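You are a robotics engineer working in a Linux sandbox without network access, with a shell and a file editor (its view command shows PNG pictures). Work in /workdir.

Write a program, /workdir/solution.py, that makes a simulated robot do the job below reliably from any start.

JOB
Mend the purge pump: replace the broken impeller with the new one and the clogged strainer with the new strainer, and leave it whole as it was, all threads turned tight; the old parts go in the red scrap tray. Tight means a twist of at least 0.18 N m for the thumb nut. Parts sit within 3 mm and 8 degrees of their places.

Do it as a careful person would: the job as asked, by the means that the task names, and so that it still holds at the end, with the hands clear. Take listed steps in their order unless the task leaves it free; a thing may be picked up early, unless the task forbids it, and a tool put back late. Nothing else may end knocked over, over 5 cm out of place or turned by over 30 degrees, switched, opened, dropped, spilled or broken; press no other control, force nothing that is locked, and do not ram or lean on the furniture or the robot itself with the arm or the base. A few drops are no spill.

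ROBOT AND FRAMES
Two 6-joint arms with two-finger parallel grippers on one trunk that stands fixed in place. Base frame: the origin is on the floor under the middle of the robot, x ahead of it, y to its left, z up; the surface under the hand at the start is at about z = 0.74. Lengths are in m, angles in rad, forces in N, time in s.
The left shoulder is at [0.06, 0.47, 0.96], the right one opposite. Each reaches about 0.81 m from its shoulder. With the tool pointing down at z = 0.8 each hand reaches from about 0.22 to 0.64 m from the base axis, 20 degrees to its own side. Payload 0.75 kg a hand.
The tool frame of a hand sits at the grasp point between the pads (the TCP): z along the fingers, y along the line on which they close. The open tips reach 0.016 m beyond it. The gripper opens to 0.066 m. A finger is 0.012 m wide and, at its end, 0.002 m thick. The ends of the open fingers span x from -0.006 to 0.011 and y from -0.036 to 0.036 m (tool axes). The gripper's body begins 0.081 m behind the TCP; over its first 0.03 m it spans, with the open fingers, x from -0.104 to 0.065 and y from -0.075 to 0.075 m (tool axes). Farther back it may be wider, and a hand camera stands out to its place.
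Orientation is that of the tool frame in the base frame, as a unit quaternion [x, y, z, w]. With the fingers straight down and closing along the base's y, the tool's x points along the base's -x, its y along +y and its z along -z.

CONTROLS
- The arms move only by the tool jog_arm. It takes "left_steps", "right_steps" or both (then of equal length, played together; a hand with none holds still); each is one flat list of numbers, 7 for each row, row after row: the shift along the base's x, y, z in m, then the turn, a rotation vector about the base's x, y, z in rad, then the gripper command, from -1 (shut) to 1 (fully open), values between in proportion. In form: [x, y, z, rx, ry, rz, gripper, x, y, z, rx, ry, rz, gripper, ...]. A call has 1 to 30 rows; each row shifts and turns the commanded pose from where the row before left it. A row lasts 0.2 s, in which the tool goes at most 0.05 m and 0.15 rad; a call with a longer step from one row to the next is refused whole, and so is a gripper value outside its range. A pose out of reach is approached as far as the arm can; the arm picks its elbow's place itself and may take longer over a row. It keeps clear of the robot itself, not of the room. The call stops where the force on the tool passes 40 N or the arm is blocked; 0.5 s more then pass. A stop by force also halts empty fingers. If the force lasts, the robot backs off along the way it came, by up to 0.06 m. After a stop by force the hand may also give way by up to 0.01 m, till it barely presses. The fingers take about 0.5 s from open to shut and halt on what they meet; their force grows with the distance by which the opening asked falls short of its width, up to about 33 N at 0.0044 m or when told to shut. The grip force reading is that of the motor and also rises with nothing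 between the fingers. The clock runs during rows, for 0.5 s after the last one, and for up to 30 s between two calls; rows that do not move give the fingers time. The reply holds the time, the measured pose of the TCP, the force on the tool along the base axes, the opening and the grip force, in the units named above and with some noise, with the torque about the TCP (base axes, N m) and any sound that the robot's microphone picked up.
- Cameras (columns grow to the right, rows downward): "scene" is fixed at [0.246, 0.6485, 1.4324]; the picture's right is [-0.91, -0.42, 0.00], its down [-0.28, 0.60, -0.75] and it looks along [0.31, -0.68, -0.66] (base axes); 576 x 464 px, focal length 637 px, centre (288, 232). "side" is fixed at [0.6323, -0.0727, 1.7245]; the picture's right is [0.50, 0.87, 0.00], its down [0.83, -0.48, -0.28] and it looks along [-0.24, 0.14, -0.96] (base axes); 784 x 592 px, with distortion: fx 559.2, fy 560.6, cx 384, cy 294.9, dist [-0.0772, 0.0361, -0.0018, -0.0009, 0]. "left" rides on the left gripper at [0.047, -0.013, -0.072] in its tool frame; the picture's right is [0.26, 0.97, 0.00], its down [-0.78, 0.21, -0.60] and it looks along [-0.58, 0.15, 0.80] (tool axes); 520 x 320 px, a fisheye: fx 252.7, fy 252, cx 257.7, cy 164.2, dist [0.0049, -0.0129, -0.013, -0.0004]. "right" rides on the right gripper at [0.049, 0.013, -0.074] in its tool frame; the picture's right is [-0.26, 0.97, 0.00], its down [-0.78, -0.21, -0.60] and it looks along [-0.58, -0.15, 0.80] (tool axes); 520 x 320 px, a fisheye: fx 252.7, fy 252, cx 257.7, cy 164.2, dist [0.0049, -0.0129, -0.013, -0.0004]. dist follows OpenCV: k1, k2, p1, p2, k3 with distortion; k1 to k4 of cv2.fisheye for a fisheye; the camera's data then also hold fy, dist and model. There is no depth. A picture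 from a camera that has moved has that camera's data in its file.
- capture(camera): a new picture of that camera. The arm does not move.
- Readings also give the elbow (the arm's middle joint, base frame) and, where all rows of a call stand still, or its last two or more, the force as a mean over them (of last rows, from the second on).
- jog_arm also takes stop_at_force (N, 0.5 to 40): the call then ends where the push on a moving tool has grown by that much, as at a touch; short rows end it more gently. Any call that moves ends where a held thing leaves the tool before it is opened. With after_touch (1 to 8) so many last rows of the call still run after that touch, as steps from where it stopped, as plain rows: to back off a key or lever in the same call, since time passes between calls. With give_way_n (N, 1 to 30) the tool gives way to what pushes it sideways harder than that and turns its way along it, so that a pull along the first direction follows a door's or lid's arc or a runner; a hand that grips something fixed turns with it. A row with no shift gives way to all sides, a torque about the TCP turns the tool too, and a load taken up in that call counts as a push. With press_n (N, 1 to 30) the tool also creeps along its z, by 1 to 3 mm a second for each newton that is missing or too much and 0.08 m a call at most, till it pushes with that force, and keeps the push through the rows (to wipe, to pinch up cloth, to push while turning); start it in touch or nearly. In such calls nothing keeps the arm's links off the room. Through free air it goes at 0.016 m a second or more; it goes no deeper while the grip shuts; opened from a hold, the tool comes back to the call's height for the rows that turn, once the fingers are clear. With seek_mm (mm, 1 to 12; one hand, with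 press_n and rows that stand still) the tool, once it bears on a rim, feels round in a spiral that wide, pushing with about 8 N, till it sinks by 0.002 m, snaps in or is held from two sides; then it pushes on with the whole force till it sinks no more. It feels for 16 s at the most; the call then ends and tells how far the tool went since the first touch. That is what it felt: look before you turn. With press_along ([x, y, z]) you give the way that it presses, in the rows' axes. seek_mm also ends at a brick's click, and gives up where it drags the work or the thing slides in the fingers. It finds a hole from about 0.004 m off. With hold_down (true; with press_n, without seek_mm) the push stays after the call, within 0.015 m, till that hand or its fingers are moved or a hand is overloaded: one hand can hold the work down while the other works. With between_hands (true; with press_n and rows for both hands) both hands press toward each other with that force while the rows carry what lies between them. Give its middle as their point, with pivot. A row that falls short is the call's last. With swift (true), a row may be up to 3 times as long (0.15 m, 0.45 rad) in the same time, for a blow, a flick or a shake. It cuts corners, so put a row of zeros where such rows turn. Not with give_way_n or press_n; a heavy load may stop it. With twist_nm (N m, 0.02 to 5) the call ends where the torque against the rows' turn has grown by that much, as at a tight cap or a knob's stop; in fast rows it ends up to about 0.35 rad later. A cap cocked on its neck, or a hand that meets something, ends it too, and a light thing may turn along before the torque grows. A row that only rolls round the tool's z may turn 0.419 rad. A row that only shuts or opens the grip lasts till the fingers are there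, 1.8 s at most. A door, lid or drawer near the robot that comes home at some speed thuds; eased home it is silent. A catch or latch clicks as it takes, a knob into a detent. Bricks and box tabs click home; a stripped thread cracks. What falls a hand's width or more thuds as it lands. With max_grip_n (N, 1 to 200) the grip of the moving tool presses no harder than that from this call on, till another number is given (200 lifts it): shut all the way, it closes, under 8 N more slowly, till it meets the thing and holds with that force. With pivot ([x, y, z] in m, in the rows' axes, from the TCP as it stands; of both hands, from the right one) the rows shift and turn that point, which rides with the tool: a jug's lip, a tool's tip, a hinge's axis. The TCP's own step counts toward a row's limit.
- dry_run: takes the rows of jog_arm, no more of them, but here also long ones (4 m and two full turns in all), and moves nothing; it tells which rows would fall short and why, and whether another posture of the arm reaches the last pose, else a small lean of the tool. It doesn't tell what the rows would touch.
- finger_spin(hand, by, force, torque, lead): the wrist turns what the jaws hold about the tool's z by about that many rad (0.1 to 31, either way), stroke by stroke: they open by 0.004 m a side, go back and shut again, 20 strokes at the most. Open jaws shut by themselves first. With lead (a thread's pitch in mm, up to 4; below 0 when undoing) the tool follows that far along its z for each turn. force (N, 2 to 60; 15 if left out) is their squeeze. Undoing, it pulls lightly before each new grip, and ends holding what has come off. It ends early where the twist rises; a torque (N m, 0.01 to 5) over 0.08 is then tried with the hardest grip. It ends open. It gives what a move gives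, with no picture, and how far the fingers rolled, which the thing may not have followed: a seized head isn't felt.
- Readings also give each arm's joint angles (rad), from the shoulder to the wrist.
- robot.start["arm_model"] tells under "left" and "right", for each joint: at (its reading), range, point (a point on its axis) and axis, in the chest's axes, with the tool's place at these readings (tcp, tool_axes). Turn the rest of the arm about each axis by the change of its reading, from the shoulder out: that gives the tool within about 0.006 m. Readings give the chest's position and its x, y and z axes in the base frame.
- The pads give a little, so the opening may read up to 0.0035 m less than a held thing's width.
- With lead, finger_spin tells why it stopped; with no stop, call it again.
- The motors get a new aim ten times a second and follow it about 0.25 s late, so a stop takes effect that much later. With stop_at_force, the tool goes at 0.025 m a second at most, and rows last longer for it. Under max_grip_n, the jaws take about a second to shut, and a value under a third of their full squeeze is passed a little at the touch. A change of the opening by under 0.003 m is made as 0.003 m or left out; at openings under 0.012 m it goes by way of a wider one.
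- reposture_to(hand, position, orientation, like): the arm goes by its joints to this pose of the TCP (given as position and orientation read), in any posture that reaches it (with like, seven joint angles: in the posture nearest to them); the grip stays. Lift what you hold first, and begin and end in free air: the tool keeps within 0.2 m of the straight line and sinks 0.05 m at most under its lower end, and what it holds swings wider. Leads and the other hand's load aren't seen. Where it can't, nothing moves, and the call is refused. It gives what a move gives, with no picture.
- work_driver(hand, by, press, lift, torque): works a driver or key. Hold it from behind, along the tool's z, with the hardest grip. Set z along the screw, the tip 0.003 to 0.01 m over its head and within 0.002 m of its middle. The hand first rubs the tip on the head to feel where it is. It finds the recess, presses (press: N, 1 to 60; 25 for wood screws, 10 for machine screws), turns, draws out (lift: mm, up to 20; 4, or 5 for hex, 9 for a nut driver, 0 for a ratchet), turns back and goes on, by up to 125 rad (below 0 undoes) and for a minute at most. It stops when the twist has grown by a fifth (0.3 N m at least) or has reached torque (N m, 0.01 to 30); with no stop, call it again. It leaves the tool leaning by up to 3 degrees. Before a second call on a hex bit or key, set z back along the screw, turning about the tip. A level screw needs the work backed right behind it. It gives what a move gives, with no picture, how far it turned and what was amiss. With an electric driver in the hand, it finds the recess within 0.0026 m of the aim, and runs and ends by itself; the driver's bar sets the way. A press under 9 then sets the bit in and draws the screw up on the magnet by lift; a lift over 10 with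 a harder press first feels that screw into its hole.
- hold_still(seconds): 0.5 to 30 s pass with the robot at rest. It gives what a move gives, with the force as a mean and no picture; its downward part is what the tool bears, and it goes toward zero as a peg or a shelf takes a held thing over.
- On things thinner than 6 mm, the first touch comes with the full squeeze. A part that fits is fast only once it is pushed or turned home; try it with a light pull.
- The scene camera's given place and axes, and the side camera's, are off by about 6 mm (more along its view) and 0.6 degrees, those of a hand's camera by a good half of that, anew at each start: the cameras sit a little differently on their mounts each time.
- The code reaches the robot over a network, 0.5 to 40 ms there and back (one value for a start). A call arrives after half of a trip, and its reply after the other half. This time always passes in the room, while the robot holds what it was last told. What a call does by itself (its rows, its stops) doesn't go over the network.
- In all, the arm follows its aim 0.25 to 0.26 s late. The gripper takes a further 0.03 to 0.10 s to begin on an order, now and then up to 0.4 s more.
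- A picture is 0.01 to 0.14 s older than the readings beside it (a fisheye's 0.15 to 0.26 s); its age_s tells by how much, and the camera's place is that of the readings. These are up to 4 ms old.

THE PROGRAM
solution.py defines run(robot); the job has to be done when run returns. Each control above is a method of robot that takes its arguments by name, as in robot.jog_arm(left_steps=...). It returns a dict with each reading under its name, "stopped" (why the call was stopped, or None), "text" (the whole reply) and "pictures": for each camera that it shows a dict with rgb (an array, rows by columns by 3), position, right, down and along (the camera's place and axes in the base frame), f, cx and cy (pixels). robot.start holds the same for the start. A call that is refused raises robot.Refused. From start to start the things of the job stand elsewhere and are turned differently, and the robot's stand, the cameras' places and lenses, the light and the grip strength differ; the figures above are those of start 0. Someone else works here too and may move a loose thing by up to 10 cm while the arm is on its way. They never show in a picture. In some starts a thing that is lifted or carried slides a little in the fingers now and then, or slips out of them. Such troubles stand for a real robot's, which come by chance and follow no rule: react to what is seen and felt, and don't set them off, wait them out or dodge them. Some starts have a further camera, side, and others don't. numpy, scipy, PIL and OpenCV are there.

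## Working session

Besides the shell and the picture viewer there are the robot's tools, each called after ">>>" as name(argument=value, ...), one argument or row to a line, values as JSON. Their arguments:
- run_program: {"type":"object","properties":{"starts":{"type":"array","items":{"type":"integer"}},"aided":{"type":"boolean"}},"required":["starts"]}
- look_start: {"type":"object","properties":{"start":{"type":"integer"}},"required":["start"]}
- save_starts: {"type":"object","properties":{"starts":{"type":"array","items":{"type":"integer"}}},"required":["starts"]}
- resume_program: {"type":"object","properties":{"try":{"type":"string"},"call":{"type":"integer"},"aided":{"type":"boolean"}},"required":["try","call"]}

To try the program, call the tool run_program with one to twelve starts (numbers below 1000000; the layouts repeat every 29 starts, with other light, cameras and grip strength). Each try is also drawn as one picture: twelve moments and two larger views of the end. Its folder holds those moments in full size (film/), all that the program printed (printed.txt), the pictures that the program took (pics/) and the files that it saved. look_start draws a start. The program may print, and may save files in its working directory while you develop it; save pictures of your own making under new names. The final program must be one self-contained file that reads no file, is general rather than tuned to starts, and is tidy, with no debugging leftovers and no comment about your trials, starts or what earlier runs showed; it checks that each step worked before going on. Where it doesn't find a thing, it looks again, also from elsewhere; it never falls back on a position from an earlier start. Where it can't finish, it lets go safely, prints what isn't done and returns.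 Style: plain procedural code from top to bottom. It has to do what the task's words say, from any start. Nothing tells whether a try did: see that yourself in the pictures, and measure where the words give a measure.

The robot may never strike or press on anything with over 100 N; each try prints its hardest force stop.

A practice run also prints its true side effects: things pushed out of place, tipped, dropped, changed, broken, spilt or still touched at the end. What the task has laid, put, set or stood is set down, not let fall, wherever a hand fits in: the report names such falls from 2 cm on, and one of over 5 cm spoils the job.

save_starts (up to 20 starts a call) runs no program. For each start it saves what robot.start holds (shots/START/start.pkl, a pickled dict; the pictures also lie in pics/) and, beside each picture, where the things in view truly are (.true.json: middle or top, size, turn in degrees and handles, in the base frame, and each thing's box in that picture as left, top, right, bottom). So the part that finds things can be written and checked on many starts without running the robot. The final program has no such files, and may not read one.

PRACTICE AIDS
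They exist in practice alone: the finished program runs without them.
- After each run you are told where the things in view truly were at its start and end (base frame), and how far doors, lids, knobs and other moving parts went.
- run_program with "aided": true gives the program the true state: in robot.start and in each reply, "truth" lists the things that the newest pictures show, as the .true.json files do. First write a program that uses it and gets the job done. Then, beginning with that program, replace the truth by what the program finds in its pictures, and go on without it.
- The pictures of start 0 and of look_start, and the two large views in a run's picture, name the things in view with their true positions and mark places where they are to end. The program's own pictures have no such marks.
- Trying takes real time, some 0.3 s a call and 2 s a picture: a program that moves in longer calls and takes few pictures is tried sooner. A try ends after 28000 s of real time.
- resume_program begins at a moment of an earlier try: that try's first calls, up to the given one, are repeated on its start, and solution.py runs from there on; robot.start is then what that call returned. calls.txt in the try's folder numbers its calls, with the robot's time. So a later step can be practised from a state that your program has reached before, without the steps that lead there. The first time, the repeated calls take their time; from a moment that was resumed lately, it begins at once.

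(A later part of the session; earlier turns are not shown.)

>>> run_program(
  starts=[3,112,113,120,200,201,202,203,204,205],
  aided=true,
)

```text
start 3: the program ran to its end; ended at 951 s after 624 calls; force stops 0; side effects: none; picture: runs/025_start3/film.png
truly, at the start (base frame, m): purge pump body middle [0.388, 0.005, 0.793], turned -72.0 degrees; new impeller middle [0.521, 0.227, 0.762], turned -70.0 degrees; new strainer middle [0.373, 0.224, 0.763], turned 51.0 degrees; pump cover middle [0.388, 0.005, 0.826], turned -72.0 degrees; thumb nut middle [0.368, 0.068, 0.832], turned -72.0 degrees; thumb nut middle [0.407, -0.058, 0.832], turned -72.0 degrees; red scrap tray top [0.5, -0.205, 0.753], turned -90.0 degrees; purge pump parts board middle [0.43, 0.03, 0.744], turned -90.0 degrees; red scrap tray middle [0.5, -0.205, 0.761], turned -90.0 degrees; folded teal t-shirt middle [0.373, -0.408, 0.771], turned -89.0 degrees
truly, at the end (base frame, m): purge pump body middle [0.388, 0.004, 0.793], turned -73.0 degrees; new impeller middle [0.382, 0.025, 0.816], turned -98.0 degrees; new strainer middle [0.397, -0.023, 0.817], turned 19.0 degrees; pump cover middle [0.389, 0.004, 0.826], turned -73.0 degrees; thumb nut middle [0.369, 0.067, 0.832], turned 109.0 degrees; thumb nut middle [0.408, -0.059, 0.832], turned 60.0 degrees; broken impeller middle [0.502, -0.18, 0.766], turned -95.0 degrees; clogged strainer middle [0.477, -0.234, 0.767], turned -95.0 degrees; red scrap tray top [0.502, -0.205, 0.753], turned -90.0 degrees; folded teal t-shirt middle [0.373, -0.408, 0.771], turned -89.0 degrees; folded teal t-shirt middle [0.367, -0.402, 0.75], turned -91.0 degrees; red long-sleeved top middle [0.5, 0.448, 0.768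], its own corners (two of the hem, then the upper outer ends) [[0.513, 0.364, 0.744], [0.469, 0.373, 0.741], [0.427, 0.452, 0.755], [0.498, 0.508, 0.755]], the middle of its top edge [0.419, 0.469, 0.753], 15% lying open; yellow t-shirt middle [0.594, -0.395, 0.769], its own corners (two of the hem, then the upper outer ends) [[0.642, -0.415, 0.742], [0.576, -0.409, 0.741], [0.508, -0.415, 0.741], [0.659, -0.357, 0.741]], the middle of its top edge [0.539, -0.38, 0.762], 20% lying open; red scrap tray middle [0.502, -0.205, 0.761], turned -90.0 degrees

start 112: the program ran to its end; ended at 1001 s after 678 calls; force stops 0; side effects: none; picture: runs/025_start112/film.png
truly, at the start (base frame, m): purge pump body middle [0.406, -0.014, 0.793], turned -53.0 degrees; new impeller middle [0.569, 0.058, 0.762], turned 15.0 degrees; new strainer middle [0.413, 0.174, 0.763], turned 44.0 degrees; pump cover middle [0.406, -0.014, 0.826], turned -53.0 degrees; thumb nut middle [0.366, 0.039, 0.832], turned -53.0 degrees; thumb nut middle [0.446, -0.067, 0.832], turned -53.0 degrees; red scrap tray top [0.5, -0.255, 0.753], turned -90.0 degrees; purge pump parts board middle [0.43, -0.02, 0.744], turned -90.0 degrees; red scrap tray middle [0.5, -0.255, 0.761], turned -90.0 degrees; red long-sleeved top middle [0.5, 0.398, 0.768], its own corners (two of the hem, then the upper outer ends) [[0.513, 0.314, 0.744], [0.469, 0.323, 0.741], [0.427, 0.402, 0.755], [0.498, 0.458, 0.755]], the middle of its top edge [0.419, 0.419, 0.753], 15% lying open; folded teal t-shirt middle [0.373, -0.458, 0.771], turned -89.0 degrees; folded teal t-shirt middle [0.367, -0.452, 0.75], turned -91.0 degrees
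truly, at the end (base frame, m): purge pump body middle [0.401, -0.017, 0.793], turned -47.0 degrees; new impeller middle [0.386, -0.001, 0.816], turned 4.0 degrees; new strainer middle [0.42, -0.038, 0.817], turned 30.0 degrees; pump cover middle [0.401, -0.017, 0.826], turned -47.0 degrees; thumb nut middle [0.356, 0.032, 0.832], turned 101.0 degrees; thumb nut middle [0.445, -0.066, 0.832], turned 22.0 degrees; broken impeller middle [0.503, -0.23, 0.766], turned -75.0 degrees; clogged strainer middle [0.503, -0.281, 0.767], turned -77.0 degrees; red scrap tray top [0.504, -0.255, 0.753], turned -90.0 degrees; folded teal t-shirt middle [0.373, -0.458, 0.771], turned -89.0 degrees; folded teal t-shirt middle [0.367, -0.452, 0.75], turned -91.0 degrees; red long-sleeved top middle [0.5, 0.398, 0.768], its own corners (two of the hem, then the upper outer ends) [[0.513, 0.314, 0.744], [0.469, 0.323, 0.741], [0.427, 0.402, 0.755], [0.498, 0.458, 0.755]], the middle of its top edge [0.419, 0.419, 0.753], 15% lying open; red scrap tray middle [0.504, -0.255, 0.761], turned -90.0 degrees; yellow t-shirt middle [0.594, -0.445, 0.769], its own corners (two of the hem, then the upper outer ends) [[0.642, -0.465, 0.742], [0.576, -0.459, 0.741], [0.508, -0.465, 0.741], [0.659, -0.407, 0.741]], the middle of its top edge [0.539, -0.43, 0.762], 20% lying open

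start 113: the program ran to its end; ended at 968 s after 635 calls; force stops 0; side effects: none; picture: runs/025_start113/film.png
truly, at the start (base frame, m): purge pump body middle [0.439, -0.008, 0.793], turned -56.0 degrees; new impeller middle [0.572, 0.111, 0.762], turned -96.0 degrees; new strainer middle [0.352, 0.161, 0.763], turned -170.0 degrees; pump cover middle [0.439, -0.008, 0.826], turned -56.0 degrees; thumb nut middle [0.403, 0.047, 0.832], turned -56.0 degrees; thumb nut middle [0.476, -0.063, 0.832], turned -56.0 degrees; red scrap tray top [0.486, -0.207, 0.753], turned -90.0 degrees; purge pump parts board middle [0.417, 0.028, 0.744], turned -90.0 degrees; red scrap tray middle [0.486, -0.207, 0.761], turned -90.0 degrees; red long-sleeved top middle [0.5, 0.448, 0.768], its own corners (two of the hem, then the upper outer ends) [[0.513, 0.364, 0.744], [0.469, 0.373, 0.741], [0.427, 0.452, 0.755], [0.498, 0.508, 0.755]], the middle of its top edge [0.419, 0.469, 0.753], 15% lying open; folded teal t-shirt middle [0.373, -0.408, 0.771], turned -89.0 degrees; folded teal t-shirt middle [0.367, -0.403, 0.75], turned -91.0 degrees
truly, at the end (base frame, m): purge pump body middle [0.443, -0.012, 0.793], turned -59.0 degrees; new impeller middle [0.431, 0.006, 0.816], turned -121.0 degrees; new strainer middle [0.457, -0.037, 0.817], turned 180.0 degrees; pump cover middle [0.443, -0.013, 0.826], turned -59.0 degrees; thumb nut middle [0.409, 0.044, 0.832], turned 86.0 degrees; thumb nut middle [0.476, -0.069, 0.832], turned 7.0 degrees; broken impeller middle [0.496, -0.184, 0.766], turned -77.0 degrees; clogged strainer middle [0.472, -0.24, 0.767], turned -74.0 degrees; red scrap tray top [0.491, -0.21, 0.753], turned -90.0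 degrees; folded teal t-shirt middle [0.373, -0.408, 0.771], turned -89.0 degrees; folded teal t-shirt middle [0.367, -0.403, 0.75], turned -91.0 degrees; red long-sleeved top middle [0.5, 0.448, 0.768], its own corners (two of the hem, then the upper outer ends) [[0.513, 0.364, 0.744], [0.469, 0.373, 0.741], [0.427, 0.452, 0.755], [0.498, 0.508, 0.755]], the middle of its top edge [0.419, 0.469, 0.753], 15% lying open; red scrap tray middle [0.491, -0.21, 0.761], turned -90.0 degrees; yellow t-shirt middle [0.593, -0.395, 0.769], its own corners (two of the hem, then the upper outer ends) [[0.642, -0.415, 0.742], [0.576, -0.41, 0.741], [0.508, -0.415, 0.741], [0.659, -0.357, 0.741]], the middle of its top edge [0.539, -0.38, 0.762], 20% lying open

start 120: the program ran to its end; ended at 1009 s after 640 calls; force stops 0; side effects: none; picture: runs/025_start120/film.png
truly, at the start (base frame, m): purge pump body middle [0.397, -0.006, 0.793], turned -97.0 degrees; new impeller middle [0.547, 0.239, 0.762], turned -50.0 degrees; new strainer middle [0.339, 0.178, 0.763], turned -176.0 degrees; pump cover middle [0.397, -0.006, 0.826], turned -97.0 degrees; thumb nut middle [0.405, 0.06, 0.832], turned -97.0 degrees; thumb nut middle [0.389, -0.071, 0.832], turned -97.0 degrees; red scrap tray top [0.5, -0.205, 0.753], turned -90.0 degrees; purge pump parts board middle [0.43, 0.03, 0.744], turned -90.0 degrees; red scrap tray middle [0.5, -0.205, 0.761], turned -90.0 degrees; folded teal t-shirt middle [0.373, -0.408, 0.771], turned -89.0 degrees; folded teal t-shirt middle [0.367, -0.403, 0.75], turned -91.0 degrees
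truly, at the end (base frame, m): purge pump body middle [0.398, -0.003, 0.793], turned -96.0 degrees; new impeller middle [0.401, 0.019, 0.816], turned -77.0 degrees; new strainer middle [0.396, -0.032, 0.817], turned 173.0 degrees; pump cover middle [0.399, -0.002, 0.826], turned -96.0 degrees; thumb nut middle [0.406, 0.063, 0.832], turned -128.0 degrees; thumb nut middle [0.391, -0.068, 0.832], turned -51.0 degrees; broken impeller middle [0.504, -0.179, 0.766], turned -121.0 degrees; clogged strainer middle [0.482, -0.234, 0.767], turned -119.0 degrees; red scrap tray top [0.501, -0.204, 0.753], turned -90.0 degrees; folded teal t-shirt middle [0.373, -0.408, 0.771], turned -89.0 degrees; folded teal t-shirt middle [0.367, -0.403, 0.75], turned -91.0 degrees; red long-sleeved top middle [0.5, 0.448, 0.768], its own corners (two of the hem, then the upper outer ends) [[0.513, 0.364, 0.744], [0.469, 0.373, 0.741], [0.427, 0.452, 0.755], [0.498, 0.508, 0.755]], the middle of its top edge [0.419, 0.469, 0.753], 15% lying open; yellow t-shirt middle [0.593, -0.395, 0.769], its own corners (two of the hem, then the upper outer ends) [[0.642, -0.415, 0.742], [0.576, -0.41, 0.741], [0.508, -0.415, 0.741], [0.659, -0.357, 0.741]], the middle of its top edge [0.539, -0.38, 0.762], 20% lying open; red scrap tray middle [0.501, -0.204, 0.761], turned -90.0 degrees

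start 200: the program ran to its end; ended at 927 s after 521 calls; force stops 0; side effects: none; picture: runs/025_start200/film.png
truly, at the start (base frame, m): purge pump body middle [0.439, -0.008, 0.793], turned -56.0 degrees; new impeller middle [0.572, 0.111, 0.762], turned -96.0 degrees; new strainer middle [0.352, 0.161, 0.763], turned -170.0 degrees; pump cover middle [0.439, -0.008, 0.826], turned -56.0 degrees; thumb nut middle [0.403, 0.047, 0.832], turned -56.0 degrees; thumb nut middle [0.476, -0.063, 0.832], turned -56.0 degrees; red scrap tray top [0.486, -0.207, 0.753], turned -90.0 degrees; red scrap tray middle [0.486, -0.207, 0.761], turned -90.0 degrees; purge pump parts board middle [0.416, 0.028, 0.744], turned -90.0 degrees; folded teal t-shirt middle [0.373, -0.408, 0.771], turned -89.0 degrees; folded teal t-shirt middle [0.367, -0.402, 0.75], turned -91.0 degrees
truly, at the end (base frame, m): purge pump body middle [0.405, -0.019, 0.793], turned -56.0 degrees; new impeller middle [0.572, 0.111, 0.762], turned -96.0 degrees; new strainer middle [0.352, 0.161, 0.763], turned -170.0 degrees; pump cover middle [0.291, -0.091, 0.76], turned -55.0 degrees; thumb nut middle [0.448, 0.272, 0.758], turned 86.0 degrees; thumb nut middle [0.388, -0.18, 0.758], turned -25.0 degrees; broken impeller middle [0.393, -0.001, 0.816], turned -56.0 degrees; clogged strainer middle [0.421, -0.043, 0.817], turned -55.0 degrees; red scrap tray top [0.487, -0.207, 0.753], turned -90.0 degrees; folded teal t-shirt middle [0.373, -0.408, 0.771], turned -89.0 degrees; folded teal t-shirt middle [0.367, -0.402, 0.75], turned -91.0 degrees; red long-sleeved top middle [0.5, 0.448, 0.768], its own corners (two of the hem, then the upper outer ends) [[0.513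, 0.364, 0.744], [0.469, 0.373, 0.741], [0.427, 0.452, 0.755], [0.498, 0.508, 0.755]], the middle of its top edge [0.419, 0.469, 0.753], 15% lying open; red scrap tray middle [0.487, -0.207, 0.761], turned -90.0 degrees; yellow t-shirt middle [0.594, -0.395, 0.769], its own corners (two of the hem, then the upper outer ends) [[0.642, -0.415, 0.742], [0.576, -0.409, 0.741], [0.508, -0.415, 0.741], [0.659, -0.357, 0.741]], the middle of its top edge [0.539, -0.38, 0.762], 20% lying open

start 201: the program ran to its end; ended at 1080 s after 621 calls; force stops 0; side effects: none; picture: runs/025_start201/film.png
truly, at the start (base frame, m): purge pump body middle [0.451, -0.107, 0.793], turned -90.0 degrees; new impeller middle [0.553, 0.118, 0.762], turned -127.0 degrees; new strainer middle [0.391, 0.154, 0.763], turned 29.0 degrees; pump cover middle [0.451, -0.107, 0.826], turned -90.0 degrees; thumb nut middle [0.451, -0.041, 0.832], turned -90.0 degrees; thumb nut middle [0.451, -0.173, 0.832], turned -90.0 degrees; red scrap tray top [0.5, -0.305, 0.753], turned -90.0 degrees; purge pump parts board middle [0.43, -0.07, 0.744], turned -90.0 degrees; red scrap tray middle [0.5, -0.305, 0.761], turned -90.0 degrees; folded teal t-shirt middle [0.373, -0.508, 0.771], turned -89.0 degrees; red long-sleeved top middle [0.5, 0.348, 0.768], its own corners (two of the hem, then the upper outer ends) [[0.513, 0.264, 0.744], [0.469, 0.273, 0.741], [0.427, 0.352, 0.755], [0.498, 0.408, 0.755]], the middle of its top edge [0.419, 0.369, 0.753], 15% lying open; folded teal t-shirt middle [0.366, -0.503, 0.75], turned -91.0 degrees
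truly, at the end (base frame, m): purge pump body middle [0.389, -0.035, 0.793], turned -89.0 degrees; new impeller middle [0.388, -0.014, 0.816], turned -146.0 degrees; new strainer middle [0.488, 0.046, 0.761], turned 109.0 degrees; pump cover middle [0.343, -0.268, 0.76], turned -75.0 degrees; thumb nut middle [0.476, 0.178, 0.758], turned 69.0 degrees; thumb nut middle [0.505, -0.175, 0.758], turned -133.0 degrees; broken impeller middle [0.502, -0.281, 0.766], turned -120.0 degrees; clogged strainer middle [0.479, -0.337, 0.767], turned -122.0 degrees; red scrap tray top [0.501, -0.307, 0.753], turned -90.0 degrees; folded teal t-shirt middle [0.373, -0.508, 0.771], turned -89.0 degrees; folded teal t-shirt middle [0.366, -0.503, 0.75], turned -91.0 degrees; red long-sleeved top middle [0.5, 0.348, 0.768], its own corners (two of the hem, then the upper outer ends) [[0.513, 0.264, 0.744], [0.469, 0.273, 0.741], [0.427, 0.352, 0.755], [0.498, 0.408, 0.755]], the middle of its top edge [0.419, 0.369, 0.753], 15% lying open; red scrap tray middle [0.501, -0.307, 0.761], turned -90.0 degrees; yellow t-shirt middle [0.593, -0.495, 0.769], its own corners (two of the hem, then the upper outer ends) [[0.642, -0.515, 0.742], [0.576, -0.51, 0.741], [0.508, -0.515, 0.741], [0.659, -0.457, 0.741]], the middle of its top edge [0.539, -0.48, 0.762], 20% lying open

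start 202: the program ran to its end; ended at 1229 s after 811 calls; force stops 0; side effects: none; picture: runs/025_start202/film.png
truly, at the start (base frame, m): purge pump body middle [0.472, 0.046, 0.793], turned -74.0 degrees; new impeller middle [0.407, 0.267, 0.762], turned 73.0 degrees; new strainer middle [0.36, 0.162, 0.763], turned 47.0 degrees; pump cover middle [0.472, 0.046, 0.826], turned -74.0 degrees; thumb nut middle [0.454, 0.11, 0.832], turned -74.0 degrees; thumb nut middle [0.491, -0.017, 0.832], turned -74.0 degrees; red scrap tray top [0.5, -0.205, 0.753], turned -90.0 degrees; purge pump parts board middle [0.43, 0.03, 0.744], turned -90.0 degrees; red scrap tray middle [0.5, -0.205, 0.761], turned -90.0 degrees; folded teal t-shirt middle [0.373, -0.408, 0.771], turned -89.0 degrees; folded teal t-shirt middle [0.367, -0.402, 0.75], turned -91.0 degrees; red long-sleeved top middle [0.5, 0.448, 0.768], its own corners (two of the hem, then the upper outer ends) [[0.513, 0.364, 0.744], [0.469, 0.373, 0.741], [0.427, 0.452, 0.755], [0.498, 0.508, 0.755]], the middle of its top edge [0.419, 0.469, 0.753], 15% lying open; yellow t-shirt middle [0.594, -0.395, 0.769], its own corners (two of the hem, then the upper outer ends) [[0.642, -0.415, 0.742], [0.576, -0.409, 0.741], [0.508, -0.415, 0.741], [0.659, -0.357, 0.741]], the middle of its top edge [0.539, -0.38, 0.762], 20% lying open
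truly, at the end (base frame, m): purge pump body middle [0.471, 0.041, 0.793], turned -76.0 degrees; new impeller middle [0.466, 0.062, 0.816], turned 57.0 degrees; new strainer middle [0.478, 0.014, 0.817], turned 36.0 degrees; pump cover middle [0.472, 0.042, 0.826], turned -76.0 degrees; thumb nut middle [0.455, 0.105, 0.832], turned 27.0 degrees; thumb nut middle [0.487, -0.023, 0.832], turned -4.0 degrees; broken impeller middle [0.504, -0.226, 0.766], turned -120.0 degrees; clogged strainer middle [0.519, -0.175, 0.767], turned -91.0 degrees; red scrap tray top [0.503, -0.203, 0.753], turned -90.0 degrees; folded teal t-shirt middle [0.373, -0.408, 0.771], turned -89.0 degrees; folded teal t-shirt middle [0.367, -0.402, 0.75], turned -91.0 degrees; red long-sleeved top middle [0.5, 0.448, 0.768], its own corners (two of the hem, then the upper outer ends) [[0.513, 0.364, 0.744], [0.469, 0.373, 0.741], [0.427, 0.452, 0.755], [0.498, 0.508, 0.755]], the middle of its top edge [0.419, 0.469, 0.753], 15% lying open; yellow t-shirt middle [0.594, -0.395, 0.769], its own corners (two of the hem, then the upper outer ends) [[0.642, -0.415, 0.742], [0.576, -0.409, 0.741], [0.508, -0.415, 0.741], [0.659, -0.357, 0.741]], the middle of its top edge [0.539, -0.38, 0.762], 20% lying open; red scrap tray middle [0.503, -0.203, 0.761], turned -90.0 degrees

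start 203: the program ran to its end; ended at 1203 s after 781 calls; force stops 0; side effects: pp strainer old was dropped, not set down; picture: runs/025_start203/film.png
truly, at the start (base frame, m): purge pump body middle [0.377, 0.006, 0.793], turned -70.0 degrees; new impeller middle [0.442, 0.201, 0.762], turned -112.0 degrees; new strainer middle [0.416, -0.16, 0.763], turned -87.0 degrees; pump cover middle [0.377, 0.006, 0.826], turned -70.0 degrees; thumb nut middle [0.355, 0.068, 0.832], turned -70.0 degrees; thumb nut middle [0.399, -0.056, 0.832], turned -70.0 degrees; red scrap tray top [0.557, -0.109, 0.753], turned 28.0 degrees; purge pump parts board middle [0.43, -0.02, 0.744], turned -90.0 degrees; red scrap tray middle [0.557, -0.109, 0.761], turned 28.0 degrees; folded teal t-shirt middle [0.373, -0.458, 0.771], turned -89.0 degrees; folded teal t-shirt middle [0.366, -0.453, 0.75], turned -91.0 degrees; red long-sleeved top middle [0.5, 0.398, 0.768], its own corners (two of the hem, then the upper outer ends) [[0.513, 0.314, 0.744], [0.469, 0.323, 0.741], [0.427, 0.402, 0.755], [0.498, 0.458, 0.755]], the middle of its top edge [0.419, 0.419, 0.753], 15% lying open; yellow t-shirt middle [0.593, -0.445, 0.769], its own corners (two of the hem, then the upper outer ends) [[0.642, -0.465, 0.742], [0.576, -0.46, 0.741], [0.508, -0.465, 0.741], [0.659, -0.407, 0.741]], the middle of its top edge [0.539, -0.43, 0.762], 20% lying open
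truly, at the end (base frame, m): purge pump body middle [0.379, 0.006, 0.793], turned -70.0 degrees; new impeller middle [0.372, 0.026, 0.816], turned -132.0 degrees; new strainer middle [0.39, -0.021, 0.817], turned -76.0 degrees; pump cover middle [0.38, 0.005, 0.826], turned -70.0 degrees; thumb nut middle [0.357, 0.067, 0.832], turned -65.0 degrees; thumb nut middle [0.402, -0.056, 0.832], turned 97.0 degrees; broken impeller middle [0.539, -0.12, 0.766], turned -89.0 degrees; clogged strainer middle [0.572, -0.109, 0.765], turned -75.0 degrees; red scrap tray top [0.559, -0.11, 0.753], turned 28.0 degrees; folded teal t-shirt middle [0.373, -0.458, 0.771], turned -89.0 degrees; folded teal t-shirt middle [0.366, -0.453, 0.75], turned -91.0 degrees; red long-sleeved top middle [0.5, 0.398, 0.768], its own corners (two of the hem, then the upper outer ends) [[0.513, 0.314, 0.744], [0.469, 0.323, 0.741], [0.427, 0.402, 0.755], [0.498, 0.458, 0.755]], the middle of its top edge [0.419, 0.419, 0.753], 15% lying open; yellow t-shirt middle [0.593, -0.445, 0.769], its own corners (two of the hem, then the upper outer ends) [[0.642, -0.465, 0.742], [0.576, -0.46, 0.741], [0.508, -0.465, 0.741], [0.659, -0.407, 0.741]], the middle of its top edge [0.539, -0.43, 0.762], 20% lying open

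start 204: the program ran to its end; ended at 1353 s after 853 calls; force stops 0; side effects: none; picture: runs/025_start204/film.png
truly, at the start (base frame, m): purge pump body middle [0.417, 0.065, 0.793], turned -51.0 degrees; new impeller middle [0.467, 0.254, 0.762], turned -109.0 degrees; new strainer middle [0.413, 0.226, 0.763], turned -175.0 degrees; pump cover middle [0.417, 0.065, 0.826], turned -51.0 degrees; thumb nut middle [0.375, 0.116, 0.832], turned -51.0 degrees; thumb nut middle [0.458, 0.013, 0.832], turned -51.0 degrees; red scrap tray top [0.5, -0.155, 0.753], turned -90.0 degrees; red long-sleeved top middle [0.5, 0.498, 0.768], its own corners (two of the hem, then the upper outer ends) [[0.513, 0.414, 0.744], [0.469, 0.423, 0.741], [0.427, 0.502, 0.755], [0.498, 0.558, 0.755]], the middle of its top edge [0.419, 0.519, 0.753], 15% lying open; red scrap tray middle [0.5, -0.155, 0.761], turned -90.0 degrees; purge pump parts board middle [0.43, 0.08, 0.744], turned -90.0 degrees; folded teal t-shirt middle [0.373, -0.358, 0.771], turned -89.0 degrees; folded teal t-shirt middle [0.367, -0.353, 0.75], turned -91.0 degrees
truly, at the end (base frame, m): purge pump body middle [0.416, 0.062, 0.793], turned -50.0 degrees; new impeller middle [0.402, 0.078, 0.816], turned -138.0 degrees; new strainer middle [0.435, 0.039, 0.817], turned 162.0 degrees; pump cover middle [0.418, 0.061, 0.826], turned -50.0 degrees; thumb nut middle [0.374, 0.112, 0.832], turned -53.0 degrees; thumb nut middle [0.459, 0.011, 0.832], turned 170.0 degrees; broken impeller middle [0.504, -0.18, 0.766], turned 127.0 degrees; clogged strainer middle [0.522, -0.125, 0.767], turned -65.0 degrees; red scrap tray top [0.504, -0.156, 0.753], turned -90.0 degrees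; folded teal t-shirt middle [0.373, -0.358, 0.771], turned -89.0 degrees; folded teal t-shirt middle [0.367, -0.353, 0.75], turned -91.0 degrees; red long-sleeved top middle [0.5, 0.498, 0.768], its own corners (two of the hem, then the upper outer ends) [[0.513, 0.414, 0.744], [0.469, 0.423, 0.741], [0.427, 0.502, 0.755], [0.498, 0.558, 0.755]], the middle of its top edge [0.419, 0.519, 0.753], 15% lying open; yellow t-shirt middle [0.593, -0.345, 0.769], its own corners (two of the hem, then the upper outer ends) [[0.642, -0.365, 0.742], [0.576, -0.36, 0.741], [0.508, -0.365, 0.741], [0.659, -0.307, 0.741]], the middle of its top edge [0.539, -0.33, 0.762], 20% lying open; red scrap tray middle [0.504, -0.156, 0.761], turned -90.0 degrees; purge pump parts board middle [0.433, 0.079, 0.744], turned -90.0 degrees

start 205: the program ran to its end; ended at 1042 s after 505 calls; force stops 0; side effects: pp nut1 is still touched; picture: runs/025_start205/film.png
truly, at the start (base frame, m): purge pump body middle [0.349, -0.078, 0.793], turned -76.0 degrees; new impeller middle [0.485, 0.022, 0.762], turned 127.0 degrees; new strainer middle [0.371, 0.106, 0.763], turned -143.0 degrees; pump cover middle [0.349, -0.078, 0.826], turned -76.0 degrees; thumb nut middle [0.333, -0.014, 0.832], turned -76.0 degrees; thumb nut middle [0.365, -0.142, 0.832], turned -76.0 degrees; purge pump parts board middle [0.43, -0.07, 0.744], turned -90.0 degrees; red scrap tray middle [0.524, -0.115, 0.761], turned 88.0 degrees; folded teal t-shirt middle [0.373, -0.508, 0.771], turned -89.0 degrees; red long-sleeved top middle [0.5, 0.348, 0.768], its own corners (two of the hem, then the upper outer ends) [[0.513, 0.264, 0.744], [0.469, 0.273, 0.741], [0.427, 0.352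, 0.755], [0.498, 0.408, 0.755]], the middle of its top edge [0.419, 0.369, 0.753], 15% lying open; folded teal t-shirt middle [0.366, -0.503, 0.75], turned -91.0 degrees; yellow t-shirt middle [0.593, -0.495, 0.769], its own corners (two of the hem, then the upper outer ends) [[0.642, -0.515, 0.742], [0.576, -0.51, 0.741], [0.508, -0.515, 0.741], [0.659, -0.457, 0.741]], the middle of its top edge [0.539, -0.48, 0.762], 20% lying open
truly, at the end (base frame, m): purge pump body middle [0.35, -0.078, 0.793], turned -75.0 degrees; new impeller middle [0.486, 0.021, 0.762], turned 128.0 degrees; new strainer middle [0.372, 0.105, 0.763], turned -143.0 degrees; pump cover middle [0.35, -0.078, 0.826], turned -75.0 degrees; thumb nut middle [0.419, 0.175, 0.758], turned 53.0 degrees; thumb nut middle [0.068, -0.094, 0.151], turned 32.0 degrees; red scrap tray top [0.525, -0.116, 0.753], turned 88.0 degrees; folded teal t-shirt middle [0.373, -0.508, 0.771], turned -89.0 degrees; folded teal t-shirt middle [0.366, -0.503, 0.75], turned -91.0 degrees; red long-sleeved top middle [0.5, 0.348, 0.768], its own corners (two of the hem, then the upper outer ends) [[0.513, 0.264, 0.744], [0.469, 0.273, 0.741], [0.427, 0.352, 0.755], [0.498, 0.408, 0.755]], the middle of its top edge [0.419, 0.369, 0.753], 15% lying open; yellow t-shirt middle [0.593, -0.495, 0.769], its own corners (two of the hem, then the upper outer ends) [[0.642, -0.515, 0.742], [0.576, -0.51, 0.741], [0.508, -0.515, 0.741], [0.659, -0.457, 0.741]], the middle of its top edge [0.539, -0.48, 0.762], 20% lying open
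```

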